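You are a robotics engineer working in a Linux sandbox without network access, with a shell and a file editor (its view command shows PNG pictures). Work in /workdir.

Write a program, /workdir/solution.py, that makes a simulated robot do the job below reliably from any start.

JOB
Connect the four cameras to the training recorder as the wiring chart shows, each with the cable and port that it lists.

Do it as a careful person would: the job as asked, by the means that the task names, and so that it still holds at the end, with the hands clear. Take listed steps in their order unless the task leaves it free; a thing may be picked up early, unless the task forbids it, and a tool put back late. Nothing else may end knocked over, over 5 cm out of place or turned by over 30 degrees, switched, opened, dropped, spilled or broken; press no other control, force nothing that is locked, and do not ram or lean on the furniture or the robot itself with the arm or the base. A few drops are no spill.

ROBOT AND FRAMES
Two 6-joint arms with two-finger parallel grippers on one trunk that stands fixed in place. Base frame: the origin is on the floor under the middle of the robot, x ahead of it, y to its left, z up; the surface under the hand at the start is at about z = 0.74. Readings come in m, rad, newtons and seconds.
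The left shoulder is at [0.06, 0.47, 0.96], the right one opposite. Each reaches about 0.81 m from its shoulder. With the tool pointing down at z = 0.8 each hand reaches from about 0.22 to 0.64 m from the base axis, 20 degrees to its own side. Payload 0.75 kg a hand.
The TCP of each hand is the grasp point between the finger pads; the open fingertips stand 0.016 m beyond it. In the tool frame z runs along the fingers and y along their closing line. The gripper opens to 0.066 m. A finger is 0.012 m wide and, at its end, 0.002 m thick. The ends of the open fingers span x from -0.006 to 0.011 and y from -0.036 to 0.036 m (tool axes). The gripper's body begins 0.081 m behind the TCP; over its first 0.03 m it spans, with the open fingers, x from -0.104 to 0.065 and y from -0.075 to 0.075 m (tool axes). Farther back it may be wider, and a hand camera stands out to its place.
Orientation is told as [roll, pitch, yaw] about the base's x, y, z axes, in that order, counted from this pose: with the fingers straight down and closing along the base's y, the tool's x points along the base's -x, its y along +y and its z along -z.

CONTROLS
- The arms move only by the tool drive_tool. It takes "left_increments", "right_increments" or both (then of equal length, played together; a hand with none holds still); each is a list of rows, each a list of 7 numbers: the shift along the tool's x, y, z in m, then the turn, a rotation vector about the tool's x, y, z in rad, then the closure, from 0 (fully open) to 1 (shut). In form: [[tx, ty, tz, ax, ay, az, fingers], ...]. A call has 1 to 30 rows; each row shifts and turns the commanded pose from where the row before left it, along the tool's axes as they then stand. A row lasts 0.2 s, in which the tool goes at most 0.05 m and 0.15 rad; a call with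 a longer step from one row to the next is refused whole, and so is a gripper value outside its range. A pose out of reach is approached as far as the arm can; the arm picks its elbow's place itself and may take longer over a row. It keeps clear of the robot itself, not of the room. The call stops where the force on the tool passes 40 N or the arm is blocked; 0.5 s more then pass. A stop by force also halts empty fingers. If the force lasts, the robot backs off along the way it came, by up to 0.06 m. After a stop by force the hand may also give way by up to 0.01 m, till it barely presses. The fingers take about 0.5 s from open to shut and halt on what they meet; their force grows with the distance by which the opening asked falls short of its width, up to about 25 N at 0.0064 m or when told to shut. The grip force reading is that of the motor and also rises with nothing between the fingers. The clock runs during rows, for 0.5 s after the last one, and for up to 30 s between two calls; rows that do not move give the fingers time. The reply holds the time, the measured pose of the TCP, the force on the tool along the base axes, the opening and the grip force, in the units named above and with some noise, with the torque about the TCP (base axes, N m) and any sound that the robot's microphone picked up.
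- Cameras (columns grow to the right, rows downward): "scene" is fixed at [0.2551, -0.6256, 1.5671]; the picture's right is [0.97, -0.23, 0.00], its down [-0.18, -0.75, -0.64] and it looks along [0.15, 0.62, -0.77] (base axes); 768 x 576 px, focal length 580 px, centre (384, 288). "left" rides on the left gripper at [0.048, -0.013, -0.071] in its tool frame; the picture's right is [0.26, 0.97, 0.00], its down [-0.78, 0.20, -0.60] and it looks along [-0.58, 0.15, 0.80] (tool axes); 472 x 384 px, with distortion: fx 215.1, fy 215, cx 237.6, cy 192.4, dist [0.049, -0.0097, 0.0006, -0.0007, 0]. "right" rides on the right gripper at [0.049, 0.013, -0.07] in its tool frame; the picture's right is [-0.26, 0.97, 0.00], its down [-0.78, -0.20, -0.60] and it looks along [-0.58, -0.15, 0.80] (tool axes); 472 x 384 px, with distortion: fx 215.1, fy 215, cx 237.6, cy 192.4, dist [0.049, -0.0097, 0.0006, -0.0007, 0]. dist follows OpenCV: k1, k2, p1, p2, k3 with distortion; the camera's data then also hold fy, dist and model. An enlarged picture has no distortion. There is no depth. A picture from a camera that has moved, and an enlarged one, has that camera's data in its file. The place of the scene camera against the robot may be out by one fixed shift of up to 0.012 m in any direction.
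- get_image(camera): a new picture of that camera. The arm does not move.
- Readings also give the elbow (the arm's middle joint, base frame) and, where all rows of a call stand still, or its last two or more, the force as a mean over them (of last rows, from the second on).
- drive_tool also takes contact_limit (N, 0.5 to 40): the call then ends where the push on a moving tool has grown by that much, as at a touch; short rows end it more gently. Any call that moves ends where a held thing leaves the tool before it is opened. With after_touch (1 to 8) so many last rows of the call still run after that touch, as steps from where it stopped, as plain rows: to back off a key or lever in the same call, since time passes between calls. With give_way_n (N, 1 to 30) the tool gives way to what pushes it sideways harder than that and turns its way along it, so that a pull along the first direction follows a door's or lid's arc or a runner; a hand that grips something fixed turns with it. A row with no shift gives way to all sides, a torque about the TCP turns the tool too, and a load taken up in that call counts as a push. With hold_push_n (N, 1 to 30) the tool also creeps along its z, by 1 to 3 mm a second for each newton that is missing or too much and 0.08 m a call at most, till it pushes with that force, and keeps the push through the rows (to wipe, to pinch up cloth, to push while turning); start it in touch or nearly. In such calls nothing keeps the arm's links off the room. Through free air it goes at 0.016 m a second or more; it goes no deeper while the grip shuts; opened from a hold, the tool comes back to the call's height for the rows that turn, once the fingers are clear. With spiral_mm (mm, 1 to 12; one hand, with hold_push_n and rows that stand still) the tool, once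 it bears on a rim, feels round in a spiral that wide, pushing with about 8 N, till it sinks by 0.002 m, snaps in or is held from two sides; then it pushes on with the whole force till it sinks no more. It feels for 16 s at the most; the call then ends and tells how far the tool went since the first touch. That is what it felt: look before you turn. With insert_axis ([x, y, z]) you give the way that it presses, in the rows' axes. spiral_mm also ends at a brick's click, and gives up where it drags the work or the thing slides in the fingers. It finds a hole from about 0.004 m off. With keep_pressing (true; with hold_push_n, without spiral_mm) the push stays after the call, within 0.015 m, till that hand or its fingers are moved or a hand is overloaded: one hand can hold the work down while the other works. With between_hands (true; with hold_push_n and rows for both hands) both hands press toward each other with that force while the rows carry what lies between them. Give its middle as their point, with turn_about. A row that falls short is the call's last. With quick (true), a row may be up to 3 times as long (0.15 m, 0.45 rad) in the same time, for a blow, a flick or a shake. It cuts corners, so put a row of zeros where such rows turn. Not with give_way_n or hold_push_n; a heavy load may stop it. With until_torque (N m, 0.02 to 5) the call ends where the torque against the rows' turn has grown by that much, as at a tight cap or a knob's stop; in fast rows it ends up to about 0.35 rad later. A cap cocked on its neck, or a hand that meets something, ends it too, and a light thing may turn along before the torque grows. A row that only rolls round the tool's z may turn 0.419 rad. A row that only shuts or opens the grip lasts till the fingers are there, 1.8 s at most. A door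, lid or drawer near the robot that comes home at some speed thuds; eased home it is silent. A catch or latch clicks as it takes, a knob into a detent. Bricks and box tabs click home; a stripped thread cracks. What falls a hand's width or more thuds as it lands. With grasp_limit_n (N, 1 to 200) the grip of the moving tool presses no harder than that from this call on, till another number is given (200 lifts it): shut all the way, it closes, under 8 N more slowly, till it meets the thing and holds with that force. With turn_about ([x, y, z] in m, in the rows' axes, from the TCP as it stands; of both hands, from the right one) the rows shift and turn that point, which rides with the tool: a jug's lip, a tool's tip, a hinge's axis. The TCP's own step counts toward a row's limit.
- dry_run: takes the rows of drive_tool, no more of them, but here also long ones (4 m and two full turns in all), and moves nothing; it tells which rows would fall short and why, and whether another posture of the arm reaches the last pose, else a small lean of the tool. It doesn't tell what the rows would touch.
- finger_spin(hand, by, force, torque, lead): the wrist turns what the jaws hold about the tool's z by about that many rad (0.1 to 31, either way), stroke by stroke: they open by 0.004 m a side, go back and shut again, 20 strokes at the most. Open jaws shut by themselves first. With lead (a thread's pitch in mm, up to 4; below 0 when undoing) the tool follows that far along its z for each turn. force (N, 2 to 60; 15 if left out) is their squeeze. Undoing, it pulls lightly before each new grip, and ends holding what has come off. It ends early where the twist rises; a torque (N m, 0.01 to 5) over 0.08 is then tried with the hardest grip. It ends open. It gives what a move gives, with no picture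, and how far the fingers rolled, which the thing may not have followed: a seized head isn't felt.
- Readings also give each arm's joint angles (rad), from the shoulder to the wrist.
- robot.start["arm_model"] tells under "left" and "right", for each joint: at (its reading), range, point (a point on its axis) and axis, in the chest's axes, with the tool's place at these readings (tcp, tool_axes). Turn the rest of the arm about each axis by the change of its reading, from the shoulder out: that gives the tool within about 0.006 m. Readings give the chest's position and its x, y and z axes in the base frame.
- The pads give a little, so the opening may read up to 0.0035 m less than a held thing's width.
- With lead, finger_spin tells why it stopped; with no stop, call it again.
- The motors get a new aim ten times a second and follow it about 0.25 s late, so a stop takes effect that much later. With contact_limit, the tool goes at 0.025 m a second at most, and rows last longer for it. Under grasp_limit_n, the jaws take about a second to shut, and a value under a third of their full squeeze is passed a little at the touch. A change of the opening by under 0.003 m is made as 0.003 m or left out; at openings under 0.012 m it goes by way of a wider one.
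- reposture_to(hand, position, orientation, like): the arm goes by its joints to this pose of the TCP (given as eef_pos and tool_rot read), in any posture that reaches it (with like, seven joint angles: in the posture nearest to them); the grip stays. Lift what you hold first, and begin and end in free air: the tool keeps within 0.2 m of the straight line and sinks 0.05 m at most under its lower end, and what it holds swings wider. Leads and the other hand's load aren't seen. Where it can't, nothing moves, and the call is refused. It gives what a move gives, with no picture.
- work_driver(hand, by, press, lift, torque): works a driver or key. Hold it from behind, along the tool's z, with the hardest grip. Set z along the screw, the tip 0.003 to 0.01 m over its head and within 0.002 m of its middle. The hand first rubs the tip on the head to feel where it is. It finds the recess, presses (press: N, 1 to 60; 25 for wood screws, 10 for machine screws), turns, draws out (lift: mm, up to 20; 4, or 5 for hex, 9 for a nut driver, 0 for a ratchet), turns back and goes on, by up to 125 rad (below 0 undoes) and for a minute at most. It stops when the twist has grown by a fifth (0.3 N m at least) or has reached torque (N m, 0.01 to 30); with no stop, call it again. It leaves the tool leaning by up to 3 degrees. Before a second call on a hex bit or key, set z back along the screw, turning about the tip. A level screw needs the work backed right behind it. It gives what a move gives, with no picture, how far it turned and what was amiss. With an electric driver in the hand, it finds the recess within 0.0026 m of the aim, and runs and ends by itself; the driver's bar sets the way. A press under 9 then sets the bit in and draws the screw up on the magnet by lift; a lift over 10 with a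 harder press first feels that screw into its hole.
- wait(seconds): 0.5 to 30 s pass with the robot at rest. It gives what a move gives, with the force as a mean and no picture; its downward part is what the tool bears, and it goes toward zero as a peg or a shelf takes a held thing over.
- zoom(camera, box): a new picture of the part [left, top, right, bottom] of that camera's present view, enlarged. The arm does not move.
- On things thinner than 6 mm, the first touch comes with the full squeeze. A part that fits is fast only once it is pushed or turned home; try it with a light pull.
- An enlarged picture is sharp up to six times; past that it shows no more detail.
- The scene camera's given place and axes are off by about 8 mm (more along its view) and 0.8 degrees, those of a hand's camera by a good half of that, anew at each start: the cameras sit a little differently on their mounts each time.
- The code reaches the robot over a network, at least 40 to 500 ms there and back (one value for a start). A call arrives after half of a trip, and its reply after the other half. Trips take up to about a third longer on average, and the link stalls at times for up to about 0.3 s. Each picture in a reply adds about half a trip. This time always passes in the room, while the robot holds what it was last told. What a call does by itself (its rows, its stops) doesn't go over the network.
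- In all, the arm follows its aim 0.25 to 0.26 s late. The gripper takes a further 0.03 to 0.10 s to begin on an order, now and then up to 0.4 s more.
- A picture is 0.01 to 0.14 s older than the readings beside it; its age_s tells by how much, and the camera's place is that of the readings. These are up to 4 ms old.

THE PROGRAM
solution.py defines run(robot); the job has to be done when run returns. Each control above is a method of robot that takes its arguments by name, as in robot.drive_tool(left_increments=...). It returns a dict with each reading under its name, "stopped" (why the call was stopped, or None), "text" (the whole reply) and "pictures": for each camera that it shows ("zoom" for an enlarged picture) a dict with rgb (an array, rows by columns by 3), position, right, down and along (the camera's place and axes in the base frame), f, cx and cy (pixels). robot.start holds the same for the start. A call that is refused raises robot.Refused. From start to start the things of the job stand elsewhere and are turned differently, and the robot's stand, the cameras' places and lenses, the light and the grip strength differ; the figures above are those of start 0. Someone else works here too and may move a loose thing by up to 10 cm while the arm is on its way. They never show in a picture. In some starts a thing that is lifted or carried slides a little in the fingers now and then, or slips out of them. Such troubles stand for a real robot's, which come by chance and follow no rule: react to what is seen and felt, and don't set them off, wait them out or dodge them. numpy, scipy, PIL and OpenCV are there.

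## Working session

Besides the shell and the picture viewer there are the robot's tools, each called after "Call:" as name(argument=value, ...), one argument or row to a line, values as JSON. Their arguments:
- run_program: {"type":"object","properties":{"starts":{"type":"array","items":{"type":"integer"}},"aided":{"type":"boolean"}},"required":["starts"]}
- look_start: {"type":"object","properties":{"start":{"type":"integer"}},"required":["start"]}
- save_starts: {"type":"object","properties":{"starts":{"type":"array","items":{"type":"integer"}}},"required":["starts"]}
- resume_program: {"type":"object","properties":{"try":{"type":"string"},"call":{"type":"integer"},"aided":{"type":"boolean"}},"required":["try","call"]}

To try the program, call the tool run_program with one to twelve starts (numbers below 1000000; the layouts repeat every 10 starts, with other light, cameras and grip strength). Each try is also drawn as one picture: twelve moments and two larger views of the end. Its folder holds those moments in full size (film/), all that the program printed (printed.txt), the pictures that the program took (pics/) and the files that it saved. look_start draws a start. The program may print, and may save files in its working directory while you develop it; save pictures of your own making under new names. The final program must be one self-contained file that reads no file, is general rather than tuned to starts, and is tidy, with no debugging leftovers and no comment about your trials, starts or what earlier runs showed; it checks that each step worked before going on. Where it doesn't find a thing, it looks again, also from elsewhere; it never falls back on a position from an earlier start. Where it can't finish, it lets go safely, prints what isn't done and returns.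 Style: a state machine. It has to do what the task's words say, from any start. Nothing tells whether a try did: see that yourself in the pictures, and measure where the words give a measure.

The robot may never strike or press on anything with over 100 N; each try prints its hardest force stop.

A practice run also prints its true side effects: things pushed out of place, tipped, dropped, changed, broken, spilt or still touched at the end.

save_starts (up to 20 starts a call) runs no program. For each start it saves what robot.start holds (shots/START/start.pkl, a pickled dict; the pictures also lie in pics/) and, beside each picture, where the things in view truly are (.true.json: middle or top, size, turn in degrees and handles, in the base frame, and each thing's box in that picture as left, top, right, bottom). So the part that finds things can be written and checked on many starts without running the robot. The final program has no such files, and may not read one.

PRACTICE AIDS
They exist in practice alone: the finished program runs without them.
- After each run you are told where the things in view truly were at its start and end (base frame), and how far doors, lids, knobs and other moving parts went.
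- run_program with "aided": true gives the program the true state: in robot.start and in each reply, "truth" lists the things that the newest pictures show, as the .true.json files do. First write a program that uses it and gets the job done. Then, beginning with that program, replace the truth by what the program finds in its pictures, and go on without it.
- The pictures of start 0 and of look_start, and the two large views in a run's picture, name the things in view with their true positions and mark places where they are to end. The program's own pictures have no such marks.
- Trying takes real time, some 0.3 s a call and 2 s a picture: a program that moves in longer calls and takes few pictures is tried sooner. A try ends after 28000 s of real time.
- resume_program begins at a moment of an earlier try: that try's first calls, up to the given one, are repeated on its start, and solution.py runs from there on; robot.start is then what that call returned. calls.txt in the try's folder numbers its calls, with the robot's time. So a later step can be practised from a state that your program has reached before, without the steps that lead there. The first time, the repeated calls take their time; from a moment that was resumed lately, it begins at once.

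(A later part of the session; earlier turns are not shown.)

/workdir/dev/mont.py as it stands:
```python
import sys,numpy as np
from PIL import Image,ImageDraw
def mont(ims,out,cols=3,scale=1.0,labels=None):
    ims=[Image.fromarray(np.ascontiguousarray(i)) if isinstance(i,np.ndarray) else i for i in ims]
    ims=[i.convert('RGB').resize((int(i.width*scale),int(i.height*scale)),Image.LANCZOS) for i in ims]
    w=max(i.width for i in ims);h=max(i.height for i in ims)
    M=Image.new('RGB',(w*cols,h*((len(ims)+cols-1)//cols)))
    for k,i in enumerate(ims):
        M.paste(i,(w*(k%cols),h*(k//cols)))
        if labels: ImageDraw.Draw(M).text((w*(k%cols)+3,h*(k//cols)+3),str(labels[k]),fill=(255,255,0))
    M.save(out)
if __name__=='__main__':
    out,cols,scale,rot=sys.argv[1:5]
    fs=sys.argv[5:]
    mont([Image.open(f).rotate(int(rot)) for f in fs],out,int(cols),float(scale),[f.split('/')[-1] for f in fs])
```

```bash
cd /workdir && cat src/60_job.py
```

```text
# ---------------------------------------------------------------- the job

CABLE_COUNT = 4
MOST_PICKS = 60
CARRY_Z = TABLE_Z + 0.085
WAGGING = (0.02, 0.045, 0, -0.045, -0.02, 0.02, 0.045, 0, -0.045, 0)


class Job:
    """The state machine: each state is a method that returns the next one, or None at the end."""

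    def __init__(self, robot):
        readings = dict(robot.start)
        self.hands = [Hand(robot, side, readings) for side in ('left', 'right')]
        self.hand = self.hands[0]
        self.cables, self.sockets, self.views = [], [], []
        self.pick = self.held = self.target = None
        self.picks_left, self.tries_left, self.face_depth = MOST_PICKS, 0, 0.0

    def run(self):
        state = self.calibrate
        while state:
            checkpoint(self, state)  #D
            state = state()

    # ------------------------------------------------------------ helpers

    def park(self, hand):
        return hand.go(tool_pose([0.27, 0.4 * hand.sign, 1.08]))

    def use(self, hand):
        if hand is not self.hand:
            self.park(self.hand)
        self.hand = hand
        return hand

    def note_devices(self):
        for hand in self.hands:
            hand.obstacles = [STAND] + [box for s in self.sockets if s.rough for box in s.boxes(hand)]

    @property
    def tip(self):
        """The held plug's tip in the socket's frame: depth, aside and up, in mm."""
        return (self.target.inverse @ self.hand.pose @ self.held)(NOSE_TIP) / MM

    def aimed(self, depth, aside, up):
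        """The tool's pose that puts the tip there."""
        return at_socket(self.target, self.held, depth * MM, aside * MM, up * MM)

    def push(self, poses, inward, upward=0.0):
        """Follow the poses with the tip pushing (N); False if the arm was stopped."""
        return self.hand.follow(poses, self.target.R @ [inward, 0, upward], self.held(NOSE_TIP), 0) is not None

    def shove(self, way, limit, done):
        """Work the plug inward (way 1) or outward (-1) until done(): along a line while it slides,
        and by more and more force, up to limit(), where it stalls."""
        force, sliding = 0, True
        for _ in range(20):
            depth, aside, up = self.tip
            force = 5 if sliding else force + 3
            if done() or force > limit():
                break
            if sliding:
                self.push([self.aimed(depth + way * step, aside, up) for step in (1, 2)], way * force)
            else:
                self.hand.press(self.target.R @ X * way * force, self.held(NOSE_TIP))
            dbg('shove', way * force, sliding, np.round(self.tip, 1), self.hand.readings[self.hand.side + '_ft_force'])  #D
            sliding = way * (self.tip[0] - depth) > 1.3 and (sliding or self.tip[0] < self.face_depth + 7)
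        self.hand.press(np.zeros(3), np.zeros(3))
        return done()

    def well_held(self):
        """Whether the fingers hold the boot squarely by its sides, so that it can be plugged in."""
        offset = self.pick.grip.held.step_to(self.held)
        return (abs(self.hand.width - BOOT_WIDTH + MM) < 1.3 * MM and abs(offset[3]) < 5 * DEG and offset[2] > -4 * MM
                and insertion_cost(self.hand, self.pick.socket, self.held) < np.inf)

    def fit_held(self, view, wide=False):
        """Measure how the plug sits between the fingers; True if it shows there."""
        model = plug_model(self.pick.cable, view.near_finger)
        starts = [np.zeros(6)]
        if wide:
            starts += [np.r_[x, 0, 0, 0, pitch, 0] for x in (-5 * MM, 0, 5 * MM) for pitch in (-0.25, 0, 0.25, 0.5)]
        fit = max((fit_edges(view, model, view.tool @ self.held.nudged(start), [3 * MM] * 3 + [0.08, 0.15, 0.08],
                             (14, 10, 7, 5, 3, 2, 2)) for start in starts), key=lambda fit: fit.count)
        dbg('held', fit.count, round(fit.share, 2), fmt(self.pick.grip.held.inverse @ view.tool.inverse @ fit.pose), 'w', self.hand.width)  #D
        shot(view, 'held', fit.pose)  #D
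        if fit.share < 0.6 or fit.count < 40:
            return not wide and self.fit_held(view, True)
        self.held = view.tool.inverse @ fit.pose
        return True

    def fit_lying(self, shift, span):
        """Measure the plug below the hand; the picture, or None if it does not show."""
        pick = self.pick
        view = self.hand.look(pick.plug(BOOT_MIDDLE), 2.8)
        score, pose = best_heading(view, plug_evidence(view, pick.cable, view.fingers), pick.plug(BOOT_MIDDLE),
                                   pick.plug.heading + np.arange(-span, span + 1, 4) * DEG, shift)
        fit = fit_edges(view, plug_model(pick.cable, view.fingers), pose, [0.01] * 3 + [0.05, 0.05, 0.2],
                        (10, 7, 5, 3, 2, 2))
        dbg('lying', round(score, 2), fit.count, round(fit.share, 2), fmt(fit.pose))  #D
        shot(view, 'lying', fit.pose)  #D
        if score < 0.5 or fit.share < 0.35:
            return None
        pick.plug = level(fit.pose(BOOT_MIDDLE), fit.pose.heading) @ Pose(-BOOT_MIDDLE)
        return view

    # ------------------------------------------------------------ getting to know the place

    def calibrate(self):
        self.park(self.hands[1])
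        for hand in self.hands:
            self.use(hand).open_to(FULL_OPENING)
            for x, y, z in ((0.33, 0.12, 0.93), (0.3, 0.25, 0.88), (0.33, 0.04, 0.88), (0.3, 0.4, 0.9)):
                if hand.go(tool_pose([x, y * hand.sign, z], 0, -12 * DEG)) and hand.calibrate():
                    break
            dbg('calibrated', hand.side, hand.offset * 1e3, hand.white)  #D
        return self.read_chart

    def read_chart(self):
        """Both hands look at the chart; its level bars also tell how each is twisted."""
        rows = []
        for hand in self.hands[::-1]:
            self.use(hand)
            for y, z in ((0, 0.995), (0, 0.95), (0, 1.05), (0.1, 1.0), (-0.1, 1.0), (0, 0.9), (0, 1.12)):
                if not hand.go(hand.vantage(np.array([0.7, y, z]), 0.48, 88 * DEG)):
                    continue
                seen, slants = chart_rows(hand.look(np.array([0.7, y, z - 0.04]), 1.5))
                rows += [row for row in seen if all(abs(wrap(row[1] - known[1])) > 10 * DEG for known in rows)]
                dbg('chart', hand.side, np.array([row[1] for row in seen]) / DEG, np.array(slants) / DEG)  #D
                if len(slants) > 1:
                    hand.correct(-Z * np.median(slants))
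                    if len(rows) >= CABLE_COUNT:
                        break
        self.cables = [Cable(row, [other[1] for other in rows]) for row in rows]
        self.sockets = [socket for cable in self.cables for socket in cable.sockets]
        return self.find_devices if len(rows) > 1 else self.finish

    def find_devices(self):
        for x, y in ((0.49, 0.3), (0.49, 0.04), (0.49, -0.3), (0.49, -0.1), (0.52, 0.2), (0.46, 0.42),
                     (0.52, -0.2), (0.46, -0.42), (0.55, 0.01)):
            hand, point = self.use(self.hands[int(y < 0)]), np.array([x, y, SOCKET_Z + 0.01])
            if not hand.go(hand.vantage(point, 0.34, 57 * DEG)):
                continue
            for aside in (Y * 0.08, -Y * 0.08):
                faces = [Pose(point + aside + X * depth) for depth in (-0.05, 0, 0.05)]
                seen = identify_sockets(hand.look(point + aside, 2.4), self.sockets, faces, (0.16, 0.05))
                dbg('far', y, [socket.name for socket in seen])  #D
                for socket, pose in seen.items():
                    socket.rough = socket.rough or pose
            if all(socket.rough for socket in self.sockets):
                break
        self.note_devices()
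        return self.measure_sockets

    def measure_sockets(self):
        """Each hand takes a close look at the sockets that it may reach."""
        for hand in self.hands[::-1]:
            sockets = [s for s in self.sockets if s.rough and s.rough.t[1] * hand.sign > -0.1]
            for socket in sorted(sockets, key=lambda s: -s.rough.t[1] * hand.sign):
                guess = socket.pose_for(hand)
                for pose in islice(hand.close_vantages(guess.t), 0, 12, 3):
                    if hand.side in socket.poses and socket.framed or not self.use(hand).go(pose):
                        continue
                    view = hand.look(guess(Z * (-0.008 if socket.framed else 0.012)), 2.3)
                    seen = identify_sockets(view, self.sockets, [level(guess.t, 0)], (0.06, 0.035))
                    dbg('near', hand.side, [(s.name, fmt(p)) for s, p in seen.items()])  #D
                    for other, place in seen.items():
                        other.rough, other.poses[hand.side] = other.rough or place, place
                    if socket in seen:
                        break
        self.note_devices()
        return self.survey

    # ------------------------------------------------------------ fetching a plug

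    def survey(self):
        """Look over the bench and choose the next plug."""
        cables = [cable for cable in self.cables if cable.open_sockets]
        if self.hand.readings['time_s'] > globals().get('TIME_CAP', 1400): return self.finish  #D
        if not cables or self.picks_left <= 0:
            return self.inspect
        self.picks_left -= 1
        middle = np.mean([socket.rough.t[0] for socket in self.sockets if socket.rough]) - 0.17
        own = self.hand.sign
        self.views, picks = [], []
        for x, y in ((0, 0.11 * own), (0, -0.11 * own), (0, 0.34 * own), (0, 0.55 * own), (0, -0.34 * own),
                     (0, -0.55 * own), (-0.1, 0), (0.1, 0), (-0.1, 0.25), (0.1, 0.25), (-0.1, -0.25), (0.1, -0.25)):
            hand = self.use(self.hands[int(y < 0)] if abs(y) > 0.2 else self.hand)
            point = np.array([middle + x, y, TABLE_Z])
            lean = np.arctan2(max(0.08 - y * hand.sign, -0.02), 0.4)
            hand.open_to(FULL_OPENING, 0)
            if not hand.go(hand.vantage(point - Y * hand.sign * 0.05, 0.42, 10 * DEG, 0, lean + 7 * DEG)):
                continue
            self.views.append(hand.look(point + X * 0.03, 2.0))
            sightings = [plug for cable in cables for plug in loose_plugs(self.views[-1], hand, cable)]
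            dbg('survey', hand.side, y, [(s.cable.name, round(s.score, 2), *np.round(s.pose.t[:2], 3), round(s.pose.heading / DEG)) for s in sightings])  #D
            shot(self.views[-1], 'survey', *[s.pose for s in sightings])  #D
            picks += plan_picks(sightings, self.hands)
            unseen = [cable for cable in cables if cable.begun and all(pick.cable is not cable for pick in picks)]
            if len(self.views) > 1 and picks and not unseen:
                break
        else:
            for cable in cables:
                cable.begun = False
        if not picks:
            self.picks_left -= 10
            return self.survey
        self.pick = min(picks, key=lambda pick: pick.cost)
        self.tries_left = 3
        return self.approach

    def approach(self):
        """Hover over the plug, and plan again from the closer view."""
        pick, hand = self.pick, self.use(self.pick.hand)
        say('pick', pick.socket.name, hand.side, pick.grip.name, 'direct' if pick.direct else f'relay{pick.tail}', np.round(pick.plug.t[:2], 3), round(pick.plug.heading / DEG), round(pick.cost, 1))  #D
        hand.open_to(FULL_OPENING, 0)
        if not hand.go(pick.hover):
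            return self.setback
        view = hand.look((pick.plug(BOOT_MIDDLE) + pick.spot(BOOT_MIDDLE)) / 2, 1.7)
        sightings = loose_plugs(view, hand, pick.cable)
        shot(view, 'hover', *[s.pose for s in sightings])  #D
        picks = plan_picks([s for s in sightings if np.linalg.norm(s.pose.t - pick.plug.t) < 0.08], self.hands)
        if not picks:
            return self.setback
        self.pick = min(picks, key=lambda other: other.cost + 1.5 * (other.hand is not hand)
                        + 3 * (other.socket is not pick.socket))
        self.views.append(view)
        self.tries_left -= 1
        shift, angle = pick.hover.distance(self.pick.hover)
        if self.pick.hand is not hand or ((angle > 0.6 or shift > 0.06) and self.tries_left > 0):
            return self.approach if self.tries_left >= 0 else self.setback
        return self.tug if self.pick.tail else self.grasp

    def tug(self):
        """Pinch the cable behind a plug that cannot be taken itself."""
        pick, hand = self.pick, self.hand
        tool = pick.spot @ pick.grip.placed(0.018)
        say('tug', pick.tail, pick.grip.name, fmt(pick.spot))  #D
        hand.open_to(0.018, 0)
        if not hand.go(tool.shifted(Z * 0.015)):
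            return self.setback
        shot(hand.look(pick.spot.t, 2), 'tug', pick.spot)  #D
        hand.touch_down()
        hand.open_to(0, 5)
        self.held = tool.inverse @ pick.plug
        dbg('tug width', hand.width, np.round(hand.pose.step_to(tool) * 1e3, 1))  #D
        if hand.width < 2 * MM:
            return self.setback
        hand.glide(hand.pose.shifted(Z * 0.025))
        return self.lay_down

    def grasp(self):
        """Come down on the plug in steps, measuring it anew, and pinch it."""
        pick, hand, grip = self.pick, self.hand, self.pick.grip
        dbg('grasp', pick.socket.name, grip.name, pick.direct, fmt(pick.plug))  #D
        if not hand.go(backed(pick.plug @ grip.tool, 0.045)):
            return self.setback
        view = self.fit_lying(0.015, 12)
        if view is None:
            return self.setback
        opening, back = min(((grip.span + margin * MM, back * MM) for margin in (12, 9, 6) for back in (0, 3, -3, 6)),
                            key=lambda way: clutter(view, pick.plug, pick.plug @ grip.placed(*way), way[0])
                            + 2 * abs(way[1]) - 2 * way[0])
        tool = grip.placed(opening, back)
        dbg('opening', opening, back, clutter(view, pick.plug, pick.plug @ tool, opening))  #D
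        hand.open_to(opening, 0)
        if not hand.glide((pick.plug @ tool).shifted(Z * 0.014)) or self.fit_lying(5 * MM, 4) is None:
            return self.setback
        hand.place((pick.plug @ tool).shifted(Z * 0.011), 1.5 * MM, 2)
        hand.place(pick.plug @ tool, 1.5 * MM, 2)
        dbg('down', np.round(hand.pose.step_to(pick.plug @ tool) * 1e3, 1))  #D
        hand.open_to(0, 5)
        self.held = Pose(grip.held.t, grip.held.R) @ Pose(X * back)
        return self.lift

    def lift(self):
        hand = self.hand
        dbg('width', hand.width)  #D
        if hand.width < 7 * MM:
            return self.setback
        self.pick.cable.begun = True
        hand.glide(hand.pose.shifted(Z * 0.025))
        seen = self.fit_held(hand.look((hand.pose @ self.held)(-X * 8 * MM), 4))
        self.tries_left = 4
        return self.carry if seen and self.pick.direct and self.well_held() else self.lay_down

    def lay_down(self):
        """Put the plug where it is easier to take, for this hand or the other."""
        hand = self.hand
        self.pick.cable.relays += 1
        place = resting_place(self.pick, self.held, self.hands, self.views)
        say('lay down', 'back' if place is self.pick.plug else '', fmt(place))  #D
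        tool = place @ self.held.inverse
        if hand.go(tool.shifted(Z * 0.02), CARRY_Z - 0.02):
            hand.glide(tool.shifted(Z * MM), 6 * MM)
        return self.setback if place is self.pick.plug else self.let_go

    def setback(self):
        """Take note of a way that did not work."""
        say('setback')  #D
        self.pick.cable.missed.append((self.pick.plug.t, self.pick.tail))
        return self.let_go

    def give_up(self):
        """This hand does not get the plug in as it holds it now."""
        say('give up')  #D
        self.pick.socket.setbacks[self.hand.side] += 1
        return self.lay_down

    def let_go(self):
        hand = self.hand
        if hand.width < 0.022:
            hand.open_to(0.018)
            hand.open_to(0.024)
        hand.glide(hand.pose.shifted(Z * 0.02))
        hand.glide(backed(hand.pose, 0.03), 0.02)
        return self.survey

    # ------------------------------------------------------------ plugging in

    def carry(self):
        hand = self.hand
        self.target = self.pick.socket.poses[hand.side]
        if hand.go(at_socket(self.target, self.held, -0.04, 0, 0.01), CARRY_Z):
            return self.align
        return self.give_up

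    def align(self):
        """Close in on the socket, low and a little to its side so that the camera sees both it and the plug."""
        hand, socket = self.hand, self.pick.socket
        self.tries_left -= 1
        for gap, aside in ((26, 6), (11, 4)):
            if not hand.glide(self.aimed(-gap, -aside * hand.sign, -3)):
                return self.give_up
            view = hand.look(((hand.pose @ self.held).t + self.target.t) / 2, 3.4)
            if hand.width < 7 * MM:
                return self.setback
            if gap > 20 and not (self.fit_held(view) and self.well_held()):
                return self.give_up
            plug = view.tool @ self.held
            hidden = view.fingers | grow(view.mask(plug(NOSE), plug(BOOT)) | view.coloured & (view.saturation > 0.3), 3)
            places = match_sockets(view, self.target, socket.framed, hidden, [(gap / 2 + 2) * MM] * 2)
            fit = fit_edges(view, socket_model(socket.framed, hidden), places[0][1],
                            [8 * MM] * 3 + [0.015] * 3, (6, 4, 3, 2)) if places else Fit(self.target)
            dbg('socket', places and round(places[0][0], 2), fit.count, round(fit.share, 2), fmt(fit.pose), 'tip', np.round((fit.pose.inverse @ plug)(NOSE_TIP) * 1e3, 1))  #D
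            shot(view, 'align', plug, socket=fit.pose)  #D
            if fit.share > 0.6:
                self.target = fit.pose
            elif gap > 20:
                return self.align if self.tries_left > 0 else self.give_up
        return self.enter

    def enter(self):
        """Touch the face just above the socket, and wag the tip down over it until it slips in."""
        hand = self.hand
        hand.heard, self.face_depth = '', 0.0
        hand.move([self.aimed(-8, 0, 6.5), self.aimed(-5.5, 0, 5.5), self.aimed(-3, 0, 4.5)])
        trace = [self.tip]  #D
        if hand.follow([self.aimed(-0.5, 0, 4), self.aimed(1.2, 0, 3.5)], rest=0) is None:
            return self.withdraw
        trace += [self.tip]  #D
        self.push([self.aimed(1.2, 0, 3.5)], 2.5)
        trace += [self.tip]  #D
        self.face_depth = np.clip(self.tip[0], 0.3, 2.8)
        for _ in range(4):
            depth, aside, up = self.tip
            if depth > self.face_depth + (1.5 if up < 2.5 else 4) or up < -4.5:
                break
            self.push([self.aimed(self.face_depth, aside * (k == 0) / 2, up - 0.35 * (k + 1)) @ Pose(R=turn(Z * wag))
                       for k, wag in enumerate(WAGGING)], 2.5, -0.5)
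            trace += [self.tip]  #D
        dbg('enter', *np.round(trace, 1))  #D
        return self.seat

    def seat(self):
        """Push straight on until the latch is heard; hard only where the plug is well in."""
        home = self.shove(1, lambda: np.clip(3 * (self.tip[0] - self.face_depth), 8, 30) * (self.tip[0] < 24),
                          lambda: 'snap' in self.hand.heard or 'click' in self.hand.heard)
        return self.release if home else self.withdraw

    def withdraw(self):
        """Draw the plug back for another try."""
        hand = self.hand
        say('not home', np.round(self.tip, 1))  #D
        shot(hand.look(self.target.t, 4), 'stuck', hand.pose @ self.held, socket=self.target)  #D
        if not self.shove(-1, lambda: 30, lambda: self.tip[0] < self.face_depth + 2):
            self.tries_left -= 1
            return self.seat if self.tries_left > 0 else self.setback
        hand.follow(hand.pose.line_to(self.aimed(-12, *self.tip[1:]), 4 * MM, 0.1))
        return self.align if self.tries_left > 0 else self.give_up

    def release(self):
        hand, socket = self.hand, self.pick.socket
        say('home', socket.name, np.round(self.tip, 1), 'face', round(self.face_depth, 1))  #D
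        socket.filled, socket.cable.relays, socket.poses[hand.side] = True, 0, self.target
        hand.open_to(0.024)
        hand.follow(hand.pose.line_to(backed(hand.pose, 0.03), 0.01, 0.1) + [backed(hand.pose, 0.05), backed(hand.pose, 0.07)])
        return self.survey

    # ------------------------------------------------------------ ending

    def inspect(self):
        """See that every plug is still in its socket."""
        unchecked = [socket for socket in self.sockets if socket.filled]
        for socket in sorted(unchecked, key=lambda s: -s.rough.t[1] * self.hand.sign):
            hand = max((h for h in self.hands if h.side in socket.poses), key=lambda h: h.sign * socket.rough.t[1])
            for pose in islice(hand.close_vantages(socket.poses[hand.side].t), 0, 12, 3):
                if socket in unchecked and self.use(hand).go(pose):
                    hand.open_to(FULL_OPENING)
                    view = hand.look(socket.poses[hand.side](BOOT_MIDDLE), 2.0)
                    shot(view, 'inspect', socket.poses[hand.side])  #D
                    unchecked = [other for other in unchecked if not shows_plug(view, hand, other)]
        for socket in unchecked:
            say('unplugged', socket.name)  #D
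            socket.filled = False
        return self.survey if unchecked and self.picks_left > 0 else self.finish

    def finish(self):
        for hand in self.hands:
            self.park(hand)
        if len(self.cables) < CABLE_COUNT:
            print(f'Not done: only {len(self.cables)} rows of the chart could be read.')
        for socket in self.sockets:
            if not socket.filled:
                print(f'Not done: {socket.name} is not connected.')


def run(robot):
    Job(robot).run()
```

```bash
cd /workdir && ls dev runs | head -100; cat dev/xcommon.py dev/logwrap.py dev/lib.py dev/ev.sh dev/ba2.py
```

```text
dev:
a1.py
a10.py
a11.py
a12.py
a13.py
a14.py
a15.py
a16.py
a17.py
a18.py
a19.py
a2.py
a20.py
a21.py
a22.py
a23.py
a3.py
a4.py
a5.py
a6.py
a7.py
a8.py
a9.py
ba.py
ba2.py
build.sh
e1.py
e10.py
e11.py
e12.py
e13.py
e14.py
e15.py
e16.py
e17.py
e18.py
e19.py
e2.py
e20.py
e3.py
e4.py
e5.py
e6.py
e7.py
e7head.py
e8.py
e9.py
ev.sh
explib.py
jd.py
kin.py
lib.py
logwrap.py
mont.py
plot.py
src_ctx2
src_ctx3
src_ctx4
vis0.py
xcommon.py
xe.py

runs:
002_start1
003_start0
004_start0
005_start5
006_start0
007_start0
008_start0
009_start0
010_start0
011_start0
012_start0
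013_start0
014_start0
015_start0
016_start0
017_start1
018_start1
019_start1
020_start1
021_start11
021_start22
021_start35
022_start0
023_start0
024_start0
025_start0
026_start0
027_start0
027_start15
028_start0
028_start15


def overlay(view,name,plugs=(),socket=None,S=1.5):
    im=cv2.resize(np.uint8(np.clip(view.rgb,0,255)),None,fx=S,fy=S,interpolation=cv2.INTER_CUBIC)
    px=lambda P:np.int32(((view.project(P)+0.5)*S-0.5)*16)
    for plug in plugs:
        for s in(BOOT,CONE,NOSE): cv2.polylines(im,[cv2.convexHull(px(plug(s)))],True,(0,0,255),1,cv2.LINE_AA,4)
    if socket is not None:
        for sz in(HOLE,HOLE+2*RIM): cv2.polylines(im,[px(socket(np.array([l[0] for l in rectangle(sz)])))],True,(255,0,0),1,cv2.LINE_AA,4)
    cv2.imwrite(name+'.jpg',im[::-1,::-1,::-1])
def fmt(p): return f'{np.round(p.t*1e3,1)} ypr {np.round(Rotation.from_matrix(p.R).as_euler("ZYX",degrees=True),1)}'


# ---- development wrapper
import pickle as _pk, time as _tm, io as _io, glob as _gl, copy as _cp, os as _os
np.set_printoptions(precision=3,suppress=True,linewidth=250,legacy='1.25')
class _Log:
    def __init__(s,r): s.r=r; s.start=r.start; s.Refused=r.Refused; s.log=[]; s.base=0; s.snaps={}
    def __getattr__(s,n):
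        if n.startswith('__'): raise AttributeError(n)
        f=getattr(s.r,n)
        def g(**k):
            try: o=f(**k)
            except s.Refused as e:
                dbg('REFUSED',n,e); raise
            q={a:b for a,b in o.items() if a not in('pictures','text')}
            q['pictures']={c:{**p,'rgb':cv2.imencode('.png',p['rgb'])[1].tobytes()} for c,p in o.get('pictures',{}).items()}
            s.log.append((n,'',k,q))
            if o.get('stopped'): dbg('   [stopped]',o['stopped'][:150])
            for l in o.get('text','').split('\n'):
                if any(w in l for w in('sound','heard','click','thud','microphone','short')): dbg('   [text]',l[:200])
            return o
        return g
_LOG=None
def _n(): return _LOG.base+len(_LOG.log) if _LOG else 0
def dbg(*a):
    with open('dbg.txt','a') as f: print(f'[{_n()}]',*a,file=f)
def say(*a): dbg('##',*a)
def shot(view,name,*plugs,socket=None):
    _os.makedirs('v',exist_ok=True); overlay(view,f'v/{_n():04d}_{name}',plugs,socket)
def checkpoint(job,state):
    dbg('--',state.__name__,'t',round(job.hand.readings['time_s']),'cpu',round(_tm.process_time()))
    if state.__name__ in('survey','inspect'):
        keep=job.views,job.pick; job.views,job.pick=[],None
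        for h in job.hands: h.robot=None
        rd=job.hand.readings; rd.pop('pictures',None)
        _LOG.snaps[_n()]=(state.__name__,_flat(job))
        for h in job.hands: h.robot=_LOG
        job.views,job.pick=keep
class _P(_pk.Pickler):
    def persistent_id(s,o): return o.__name__ if isinstance(o,type) and o.__name__ in globals() and globals()[o.__name__] is o and o.__module__==Job.__module__ else None
    def reducer_override(s,o):
        if type(o).__module__==Job.__module__ and not isinstance(o,type): return (object.__new__,(type(o),),o.__dict__)
        return NotImplemented
class _U(_pk.Unpickler):
    def persistent_load(s,n): return globals()[n]
def _flat(o):
    b=_io.BytesIO(); _P(b).dump(o); return b.getvalue()
_run=run
def run(robot):
    global _LOG
    _LOG=r=_Log(robot)
    try:
        if 'RESUME' in globals():
            start,log,snaps=_pk.load(open(_gl.glob(f'/workdir/runs/{RESUME[0]}*')[0]+'/log.pkl','rb'))
            r.start=start; r.base=RESUME[1]; name,flat=snaps[RESUME[1]]
            job=Job(r); old=_U(_io.BytesIO(flat)).load(); job.__dict__.update(old.__dict__)
            for h in job.hands: h.robot=r
            job.note_devices()
            state=getattr(job,name)
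            if 'resumed' in globals(): state=resumed(job) or None
            while state:
                checkpoint(job,state); state=state()
        else: _run(r)
    finally: _pk.dump((r.start,r.log,r.snaps),open('log.pkl','wb'))
import pickle,glob,sys,os,json
import numpy as np,cv2
np.set_printoptions(precision=1,suppress=True,linewidth=220)
src=''.join(open(f).read() for f in sorted(glob.glob('/workdir/src/*.py')))
exec(compile(src,'src','exec'),globals())
exec(open('/workdir/dev/xcommon.py').read(),globals())
sys.path.insert(0,'/workdir/dev')
from mont import mont
def load(run):
    d=glob.glob(f'/workdir/runs/{run}*')[0]
    return pickle.load(open(d+"/log.pkl","rb"))[:2]
def pic(reply,cam='zoom'):
    p=dict(reply['pictures'][cam])
    if isinstance(p['rgb'],bytes): p['rgb']=cv2.imdecode(np.frombuffer(p['rgb'],np.uint8),1)
    return p
def views(run):
    """(index, side, View with fingers/tool) for each zoom of a run; calibrations are redone."""
    start,log=load(run); rd=dict(start)
    class Rb:
        def zoom(s,camera,box): return {'pictures':{'zoom':pic(s.e[3])}}
    rb=Rb(); rb.start=start; H={s:Hand(rb,s,rd) for s in('left','right')}; done=set(); out=[]
    for i,e in enumerate(log):
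        if e[1]: continue
        if e[0]=='zoom' and e[2]['camera']!='scene':
            rb.e=e; h=H[e[2]['camera']]
            if h.side not in done:
                if h.calibrate(): done.add(h.side)
            out.append((i+1,h.side,(lambda h=h,e=e,r=dict(rd),o=h.offset,w=h.white:_look(rb,h,e,r,o,w))))
        elif e[0]!='dry_run': rd.update(e[3])
    return out,H
def _look(rb,h,e,r,o,w):
    rb.e=e; h.readings=r; h.offset,h.white=o,w
    return h.look(np.array([.4,0,.75]),2)
dbg=say=shot=checkpoint=lambda *a,**k:None
import io as _io
class _U(pickle.Unpickler):
    def persistent_load(s,n): return globals()[n]
def snap(run,idx=None):
    d=glob.glob(f'/workdir/runs/{run}*')[0]
    start,log,snaps=pickle.load(open(d+'/log.pkl','rb'))
    k=sorted(snaps)[0] if idx is None else idx
    return _U(_io.BytesIO(snaps[k][1])).load()
#!/bin/bash
# key events of the runs matching the prefix
for d in /workdir/runs/$1*; do echo "== $(basename $d) $(grep -- '-- ' $d/dbg.txt | tail -1) | $(tail -n 4 $d/printed.txt | tr '\n' ' ' | cut -c1-400)"; grep -E "${2:-##|stopped|no route|REFUSED}" $d/dbg.txt | sed "s/## //; s/  */ /g; s/\[ /[/g; s/the //g; s/ cable's//; s/recorder //" | cut -c1-${3:-130}; done
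exec(open('/workdir/dev/lib.py').read())
import re,time
from scipy.optimize import least_squares
def looks(run):
    start,log=load(run); job=snap(run); H={h.side:h for h in job.hands}
    rd=dict(start); R=[]
    for e in log:
        if e[0]=='drive_tool': rd={**rd,**e[3]}
        R.append(rd)
    out=[]; name=None
    for l in open(glob.glob(f'/workdir/runs/{run}*')[0]+'/dbg.txt'):
        i=int(l[1:l.index(']')])
        m=re.search(r"## pick (the .*?(camera|port)) ",l)
        if m: name=m.group(1)
        items=[]
        m=re.search(r"\] socket \S+ (\d+) (\S+) \[(.*?)\] ypr \[(.*?)\]",l)
        if m and float(m.group(2))>0.8: items=[(name,m.group(3),m.group(4),'a')]
        if '] near ' in l: items=[(a,b,c,'n') for a,b,c in re.findall(r"\(\"(.*?)\", '\[(.*?)\] ypr \[(.*?)\]",l)]
        for n,p,r,kind in items:
            side=log[i-1][2]['camera']; h=H[side]; h.readings=R[i-1]
            p=Pose(np.array(p.split(),float)*MM,Rotation.from_euler('ZYX',np.array(r.split(),float),degrees=True).as_matrix())
            out.append((side,n,kind,i,h.joints,h.pose.inverse@p))
    return out,H
tips=Pose(Z*TIP_Z)
for run in sys.argv[1:]:
  L,H=looks(run); names=sorted({d[1] for d in L}); N=len(names)
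  for mode in ('all','sag','near'):
    def res(x,D,detail=False):
        out=[];rows=[]
        for side,n,kind,i,q,seen in D:
            p=x[:15] if side=='left' else x[15:30]; ch=H[side].chain
            dq=p[:6]*DEG
            if mode=='sag': dq=dq+np.r_[0,p[12],p[13],p[14],p[14],0]*DEG*(ch.forward(q)[1][2]-ch.forward(q)[1][2].mean()*0)/np.array([1,.4,.3,.1,.1,1])
            P=ch.forward(q+dq)[0]@tips@Pose(p[6:9]*MM,turn(p[9:12]*DEG))@tips.inverse@seen
            k=names.index(n); s=x[30+3*k:33+3*k]
            e=level([s[0]*MM,s[1]*MM,SOCKET_Z+x[-2]*MM],(s[2]+x[-1])*DEG).step_to(P)
            e=np.r_[e[:3]/MM,e[3:]/DEG]; rows.append(e)
            out.append(e/np.r_[[0.7]*3,[0.6]*3] if kind=='n' else e[:3]/0.4)
        if detail: return np.array(rows)
        pri=np.tile([2.5]*6+[0.7]*3+[0.5]*3+[1.5]*3,2)
        return np.r_[np.concatenate(out),x[:30]/pri,x[32:30+3*N:3]/0.7,x[-2]/3]
    x0=np.r_[np.zeros(30),np.array([[*(next((H[d[0]].chain.forward(d[4])[0]@d[5]).t[:2] for d in L if d[1]==n)/MM),0] for n in names]).ravel(),0,0]
    D=[d for d in L if mode!='near' or d[2]=='n']
    s=least_squares(res,x0,args=(D,),loss='soft_l1'); x=s.x; e=res(x,L,True); near=np.array([d[2]=='n' for d in L])
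    print(run,mode,'cost',round(s.cost,1),'rms near',np.sqrt((e[near]**2).mean(0)),'align',np.sqrt((e[~near,:3]**2).mean(0)),'z',round(x[-2],1),'yaw',round(x[-1],1),x[32:30+3*N:3])
    print('    L',x[:15],'\n    R',x[15:30])
  print('   ',[(n[4:7]+n[-4:],np.round(x[30+3*k:32+3*k]).tolist()) for k,n in enumerate(names)])
```

```bash
cd /workdir && ls runs/028_start0 runs/028_start0/film | head -40; grep -E "survey (left|right)|## (pick|home|lay)" runs/028_start0/dbg.txt | sed "s/## //; s/  */ /g; s/the //g; s/ cable's//; s/recorder //; s/'//g" | cut -c1-230 | head -40
```

```text
runs/028_start0:
calls.txt
dbg.txt
film
film.png
log.pkl
pics
printed.txt
solution.py
v

runs/028_start0/film:
00_0s.png
01_51s.png
02_89s.png
03_144s.png
04_231s.png
05_323s.png
06_501s.png
07_651s.png
08_804s.png
09_991s.png
10_1162s.png
11_1412s.png
[46] survey left 0.11 [(purple, 0.94, 0.307, -0.056, 92), (purple, 0.93, 0.258, -0.059, 92), (orange, 0.93, 0.397, 0.086, -92), (orange, 0.92, 0.437, 0.103, -96), (green, 0.91, 0.355, -0.053, 88), (red, 0.96, 0.257, 0.135, -108), 
[48] survey left -0.11 [(purple, 0.93, 0.308, -0.052, 96), (purple, 0.92, 0.26, -0.055, 96), (green, 0.93, 0.409, -0.049, 88), (green, 0.93, 0.359, -0.048, 88)]
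[49] pick purple camera right (25, 0, 0) direct [ 0.308 -0.052] 96 -7.7
[139] lay down [270. 0. 745.5] ypr [105. 0. 0.]
[147] survey right -0.11 [(purple, 0.91, 0.271, 0.004, 100), (purple, 0.9, 0.249, -0.012, 84), (green, 0.88, 0.398, -0.033, 88), (green, 0.88, 0.351, -0.031, 84)]
[149] survey right 0.11 [(purple, 0.91, 0.25, -0.015, 84), (purple, 0.91, 0.272, 0.001, 100), (orange, 0.94, 0.395, 0.102, -92), (orange, 0.91, 0.435, 0.122, -96), (green, 0.61, 0.399, -0.037, 88), (red, 0.96, 0.3, 0.126, -108), (
[149] pick purple camera right (25, 0, 0) direct [0.272 0.001] 100 -17.8
[180] home purple camera [15.1 -0.2 0.1] face 1.7
[184] survey right -0.11 [(purple, 0.88, 0.265, -0.198, 60), (green, 0.88, 0.349, -0.031, 88), (green, 0.88, 0.397, -0.032, 88)]
[186] survey right 0.11 [(orange, 0.95, 0.396, 0.103, -92), (orange, 0.92, 0.436, 0.121, -96), (green, 0.67, 0.4, -0.037, 84), (red, 0.96, 0.3, 0.125, -108), (red, 0.94, 0.257, 0.154, -108)]
[186] pick purple port right (25, 30, 0) direct [ 0.265 -0.198] 60 -14.7
[217] home purple port [16. 0.2 1. ] face 2.5
[221] survey right -0.11 [(green, 0.84, 0.398, -0.033, 88), (green, 0.68, 0.35, -0.03, 84)]
[223] survey right 0.11 [(orange, 0.94, 0.395, 0.103, -92), (orange, 0.92, 0.436, 0.12, -96), (green, 0.61, 0.4, -0.037, 84), (red, 0.95, 0.256, 0.154, -108), (red, 0.93, 0.301, 0.125, -108)]
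[224] pick red camera left (25, 0, 0) direct [0.301 0.125] -108 -7.5
[258] home red camera [14.4 1.5 1.6] face 0.7
[262] survey left 0.11 [(orange, 0.97, 0.399, 0.107, -88), (orange, 0.93, 0.439, 0.103, -92), (green, 0.76, 0.357, -0.052, 84), (green, 0.72, 0.404, -0.056, 92), (red, 0.94, 0.286, 0.215, -96)]
[264] survey left -0.11 [(green, 0.83, 0.408, -0.05, 88), (green, 0.78, 0.359, -0.048, 88)]
[264] pick red port left (25, 0, 0) relay0 [0.286 0.215] -96 -14.2
[276] lay down [270. -40. 745.5] ypr [-90. 0. 0.]
[284] survey left 0.11 [(orange, 0.93, 0.438, 0.104, -96), (orange, 0.9, 0.4, 0.107, -88), (green, 0.77, 0.357, -0.053, 88), (red, 0.94, 0.28, -0.051, -84)]
[286] survey left -0.11 [(green, 0.83, 0.408, -0.05, 88), (green, 0.79, 0.358, -0.048, 88), (red, 0.93, 0.282, -0.047, -84)]
[287] pick red port right (17, 0, 0) direct [ 0.282 -0.047] -84 -16.4
[318] home red port [15.7 0.4 0.9] face 1.7
[322] survey right -0.11 [(green, 0.67, 0.349, -0.03, 88), (green, 0.64, 0.399, -0.033, 84)]
[324] survey right 0.11 [(orange, 0.94, 0.436, 0.12, -96), (orange, 0.93, 0.398, 0.124, -88)]
[325] pick orange camera left (25, 0, 17) relay0 [0.398 0.124] -88 -4.9
[336] lay down [ 310. -160. 745.5] ypr [-90. 0. 0.]
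[344] survey left 0.11 [(green, 0.68, 0.356, -0.053, 88)]
[346] survey left -0.11 [(orange, 0.94, 0.325, -0.163, -88), (orange, 0.6, 0.47, -0.053, -76), (green, 0.72, 0.359, -0.047, 88), (green, 0.63, 0.409, -0.05, 88)]
[347] pick orange camera right (25, 0, 0) direct [ 0.325 -0.163] -88 -20.1
[407] home orange camera [14.4 1.2 0.9] face 1.5
[411] survey right -0.11 [(orange, 0.75, 0.454, -0.066, -48), (green, 0.65, 0.398, -0.033, 88), (green, 0.64, 0.351, -0.031, 84)]
[413] survey right 0.11 []
[413] pick orange port right (32, 15, 0) direct [ 0.454 -0.066] -48 -18.4
[415] pick orange port right (8, 0, -9) relay0 [ 0.421 -0.046] 152 -13.6
[418] pick orange port right (25, 30, 0) direct [ 0.455 -0.066] -48 -16.6
[427] survey right -0.11 [(orange, 0.76, 0.454, -0.066, -48), (green, 0.63, 0.4, -0.033, 84), (green, 0.63, 0.35, -0.03, 88)]
[429] survey right 0.11 []
[429] pick orange port right (25, 30, 0) direct [ 0.454 -0.066] -48 -15.4
```

```bash
cd /workdir && python3 - <<'E'
import cv2,numpy as np
fs=['00_0s','04_231s','05_323s','06_501s','07_651s','11_1412s']
ims=[cv2.imread(f'runs/028_start0/film/{f}.png') for f in fs]
print(ims[0].shape)
h,w=ims[0].shape[:2]
c=[cv2.resize(i[int(h*.1):int(h*.85),int(w*.25):int(w*.85)],None,fx=1.2*768/w,fy=1.2*768/w) for i in ims]
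cv2.imwrite('/tmp/m.png',np.vstack([np.hstack(c[:3]),np.hstack(c[3:])]))
E
```

```text
(400, 640, 3)
```

View /tmp/m.png

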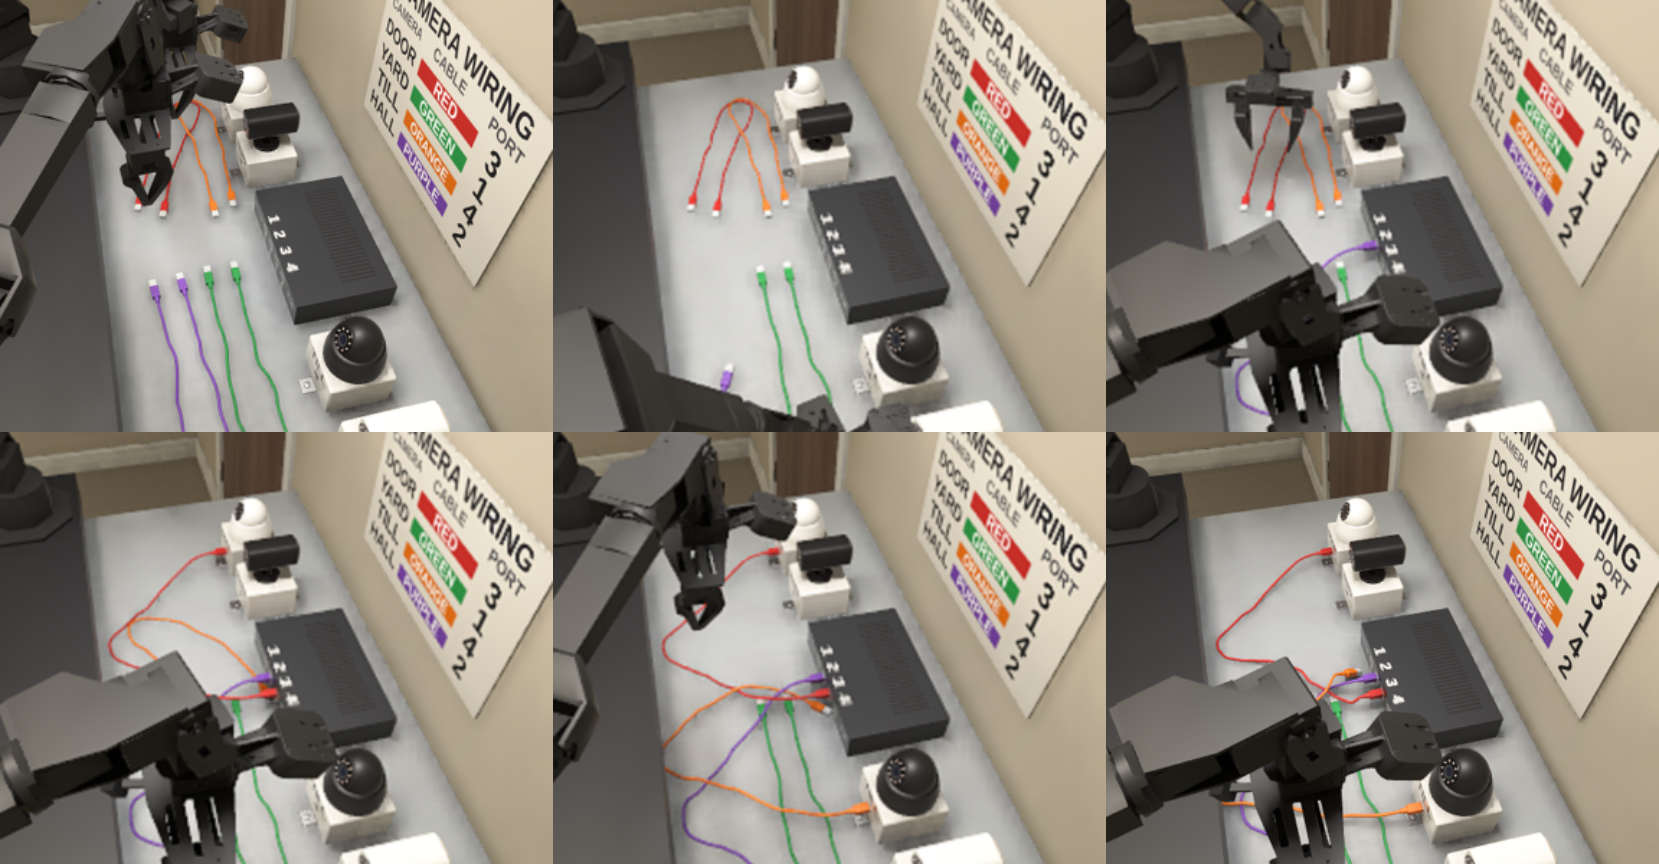

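```bash
cd /workdir && sed -n '/def enter/,/def release/p' dev/src_ctx4/60_job.py; cp -r src dev/src_ctx5; grep -E "shove|enter|socket |held|## (home|not home|pick|give)|stopped" runs/028_start0/dbg.txt | sed "s/## //; s/  */ /g; s/the //g; s/ cable's//; s/recorder //; s/'//g" | cut -c1-170 | sed -n '1,12p;95,125p'
```

```text
    def enter(self):
        """Touch the face just above the socket, and wag the tip down over it until it slips in."""
        hand = self.hand
        hand.move([self.aimed(-8, 0, 6.5), self.aimed(-5.5, 0, 5.5), self.aimed(-3, 0, 4.5)])
        trace = [self.tip]  #D
        if hand.follow([self.aimed(-0.5, 0, 4), self.aimed(1.2, 0, 3.5)], rest=0) is None:
            return self.withdraw
        trace += [self.tip]  #D
        self.push([self.aimed(1.2, 0, 3.5)], 2.5)
        trace += [self.tip]  #D
        self.face_depth = min(self.tip[0], 2.8)
        for _ in range(4):
            depth, aside, up = self.tip
            if depth > self.face_depth + 1.5 or up < -4.5:
                break
            self.push([self.aimed(self.face_depth, aside * (k == 0) / 2, up - 0.35 * (k + 1)) @ Pose(R=turn(Z * wag))
                       for k, wag in enumerate(WAGGING)], 2.5, -0.5)
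            trace += [self.tip]  #D
        dbg('enter', *np.round(trace, 1))  #D
        return self.seat

    def seat(self):
        """Push straight on, harder whenever the plug stalls, until its latch is heard."""
        force = 5
        while force <= (30 if self.tip[0] > self.face_depth + 2.5 else 10) and self.tip[0] < 22:
            depth, aside, up = self.tip
            moved = self.push([self.aimed(depth + step, aside, up) for step in (1, 2)], force)
            dbg('seat', force, np.round(self.tip, 1), self.hand.readings[self.hand.side + '_ft_force'])  #D
            if any(sound in self.hand.readings['heard'] for sound in ('snap', 'click')):
                return self.release
            if not moved:
                break
            force += 5 if self.tip[0] < depth + 1.5 else 1
        return self.withdraw

    def withdraw(self):
        """Draw the plug back for another try, unless it turns out to be home and fast."""
        hand = self.hand
        say('not home', np.round(self.tip, 1))  #D
        self.push([hand.pose], 0)
        shot(hand.look(self.target.t, 4), 'stuck', hand.pose @ self.held, socket=self.target)  #D
        depth, aside, up = self.tip
        self.push([self.aimed(depth - step, aside, up) for step in (1, 2, 3)], -3)
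        if self.tip[0] > 12 and self.fit_held(hand.look(self.target.t, 4)) and self.tip[0] > 12.5:
            return self.release
        hand.follow(hand.pose.line_to(self.aimed(-12, aside, up), 4 * MM, 0.1))
        return self.align if self.tries_left > 0 else self.lay_down

    def release(self):
[49] pick purple camera right (25, 0, 0) direct [ 0.308 -0.052] 96 -7.7
[62] held 163 0.91 [-0.1 -0.1 1.1] ypr [-0.2 -0.2 -1.6] w 0.0129
[65] held 97 0.99 [ 0.1 -0.1 0.9] ypr [ 0.3 -0.6 -1.4] w 0.0129
[65] socket 0.92 59 1.0 [ 464.8 -408.4 774.4] ypr [-0.9 0.4 0.7] tip [-38.2 3. -12.3]
[67] socket 0.96 63 1.0 [ 465.5 -409.3 774.8] ypr [-1. -0.2 0.7] tip [-15.1 6.4 -5.2]
[67] -- enter t 98 cpu 6
[74] enter [-4.3 -0.7 2.8] [0. 0.3 3. ] [0.9 0.6 3.5] [2.3 0.7 0.4] [ 1.3 1.3 -1.7] [ 1.3 1.4 -3. ] [ 0.7 1.1 -6.7]
[75] shove 5 True [ 1.1 2.6 -6.9] [-21.5, -2.3, 9.6]
[76] shove 8 False [ 1.3 2.4 -7.1] [-19.2, -2.8, 4.2]
[77] not home [ 0.7 4.3 -7.4]
[82] held 103 0.96 [ 0.2 -0.3 1.7] ypr [-0.1 -4.1 -0.6] w 0.0129
[82] socket 0.98 59 1.0 [ 464.5 -408.3 774.8] ypr [-1. -0.4 0.8] tip [-24.2 7.1 -0.6]
[240] socket 0.97 59 1.0 [462. 322.3 773.8] ypr [-1.2 -0.3 -1. ] tip [-27.7 -7.2 -3.7]
[242] socket 0.95 65 1.0 [462.8 322.6 773.9] ypr [-1.2 -0.3 -1.1] tip [-11.7 -4.3 -3.8]
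[242] -- enter t 343 cpu 12
[248] enter [-2.8 -0.9 2.8] [0.4 0.6 3.5] [0.7 0.7 3.4] [ 1.3 -0.1 1.3] [ 1.2 0.8 -0.5] [ 3.5 0.4 -0.2]
[249] shove 5 True [6. 0.9 0.2] [-11.0, 4.4, 0.9]
[250] shove 5 True [7.6 1.2 0.2] [-14.2, 3.4, 2.3]
[251] shove 5 True [8.5 1.2 0.5] [-15.6, 2.6, 3.2]
[252] shove 8 False [9.2 1.5 0.7] [-9.2, -1.4, -0.3]
[253] shove 11 False [9.9 1.5 1. ] [-13.6, 0.6, -0.9]
[254] shove 14 False [10.2 1.5 1.2] [-17.1, 1.6, -2.6]
[255] shove 17 False [10.6 1.5 1. ] [-23.5, 4.0, -2.7]
[256] shove 20 False [12.5 1.8 1.5] [-25.8, 3.5, 2.7]
[257] shove 23 False [14.5 1.7 1.9] [-27.8, 4.9, -4.2]
[258] home red camera [14.4 1.5 1.6] face 0.7
[264] pick red port left (25, 0, 0) relay0 [0.286 0.215] -96 -14.2
[276] held 169 0.99 [-0.6 0. 0.2] ypr [-0.2 1. 1.3] w 0.0129
[287] pick red port right (17, 0, 0) direct [ 0.282 -0.047] -84 -16.4
[298] held 128 0.68 [-0.2 -0.1 0.9] ypr [-0.2 1.3 -0.2] w 0.0129
[301] held 107 1.0 [ 0.1 -0.3 0.6] ypr [-0.5 1. -0. ] w 0.0129
[301] socket 0.88 151 1.0 [463.1 -55.8 772.4] ypr [-0.5 -1.3 0.6] tip [-29.8 6.4 -3.3]
[303] socket 0.92 135 1.0 [463.1 -55.7 772.2] ypr [-0.4 -1. 0.6] tip [-11.6 5.4 -2.2]
[303] -- enter t 434 cpu 15
[307] enter [-3.9 -1.2 1.5] [1.1 0.3 3.6] [ 1.7 -0.1 3.3] [ 3.3 -0.3 -0. ]
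[308] shove 5 True [ 5.5 -0.1 -0.5] [-15.2, -12.9, 0.6]
[309] shove 5 True [ 7.5 0.1 -0.5] [-17.5, -14.2, 0.5]
[310] shove 5 True [ 8.8 0.2 -0.4] [-18.7, -16.9, 2.0]
[311] shove 8 False [ 8.9 0.3 -0.3] [-16.9, -13.0, -2.3]
[312] shove 11 False [ 9.7 0.2 -0.3] [-12.0, -0.8, -2.0]
[313] shove 14 False [10.9 -0.2 -0.2] [-17.9, -6.4, -3.8]
[314] shove 17 False [11.1 -0.2 -0.2] [-27.5, -12.8, -3.5]
[315] shove 20 False [12.1 -0.2 0.1] [-31.0, -14.1, -3.6]
```

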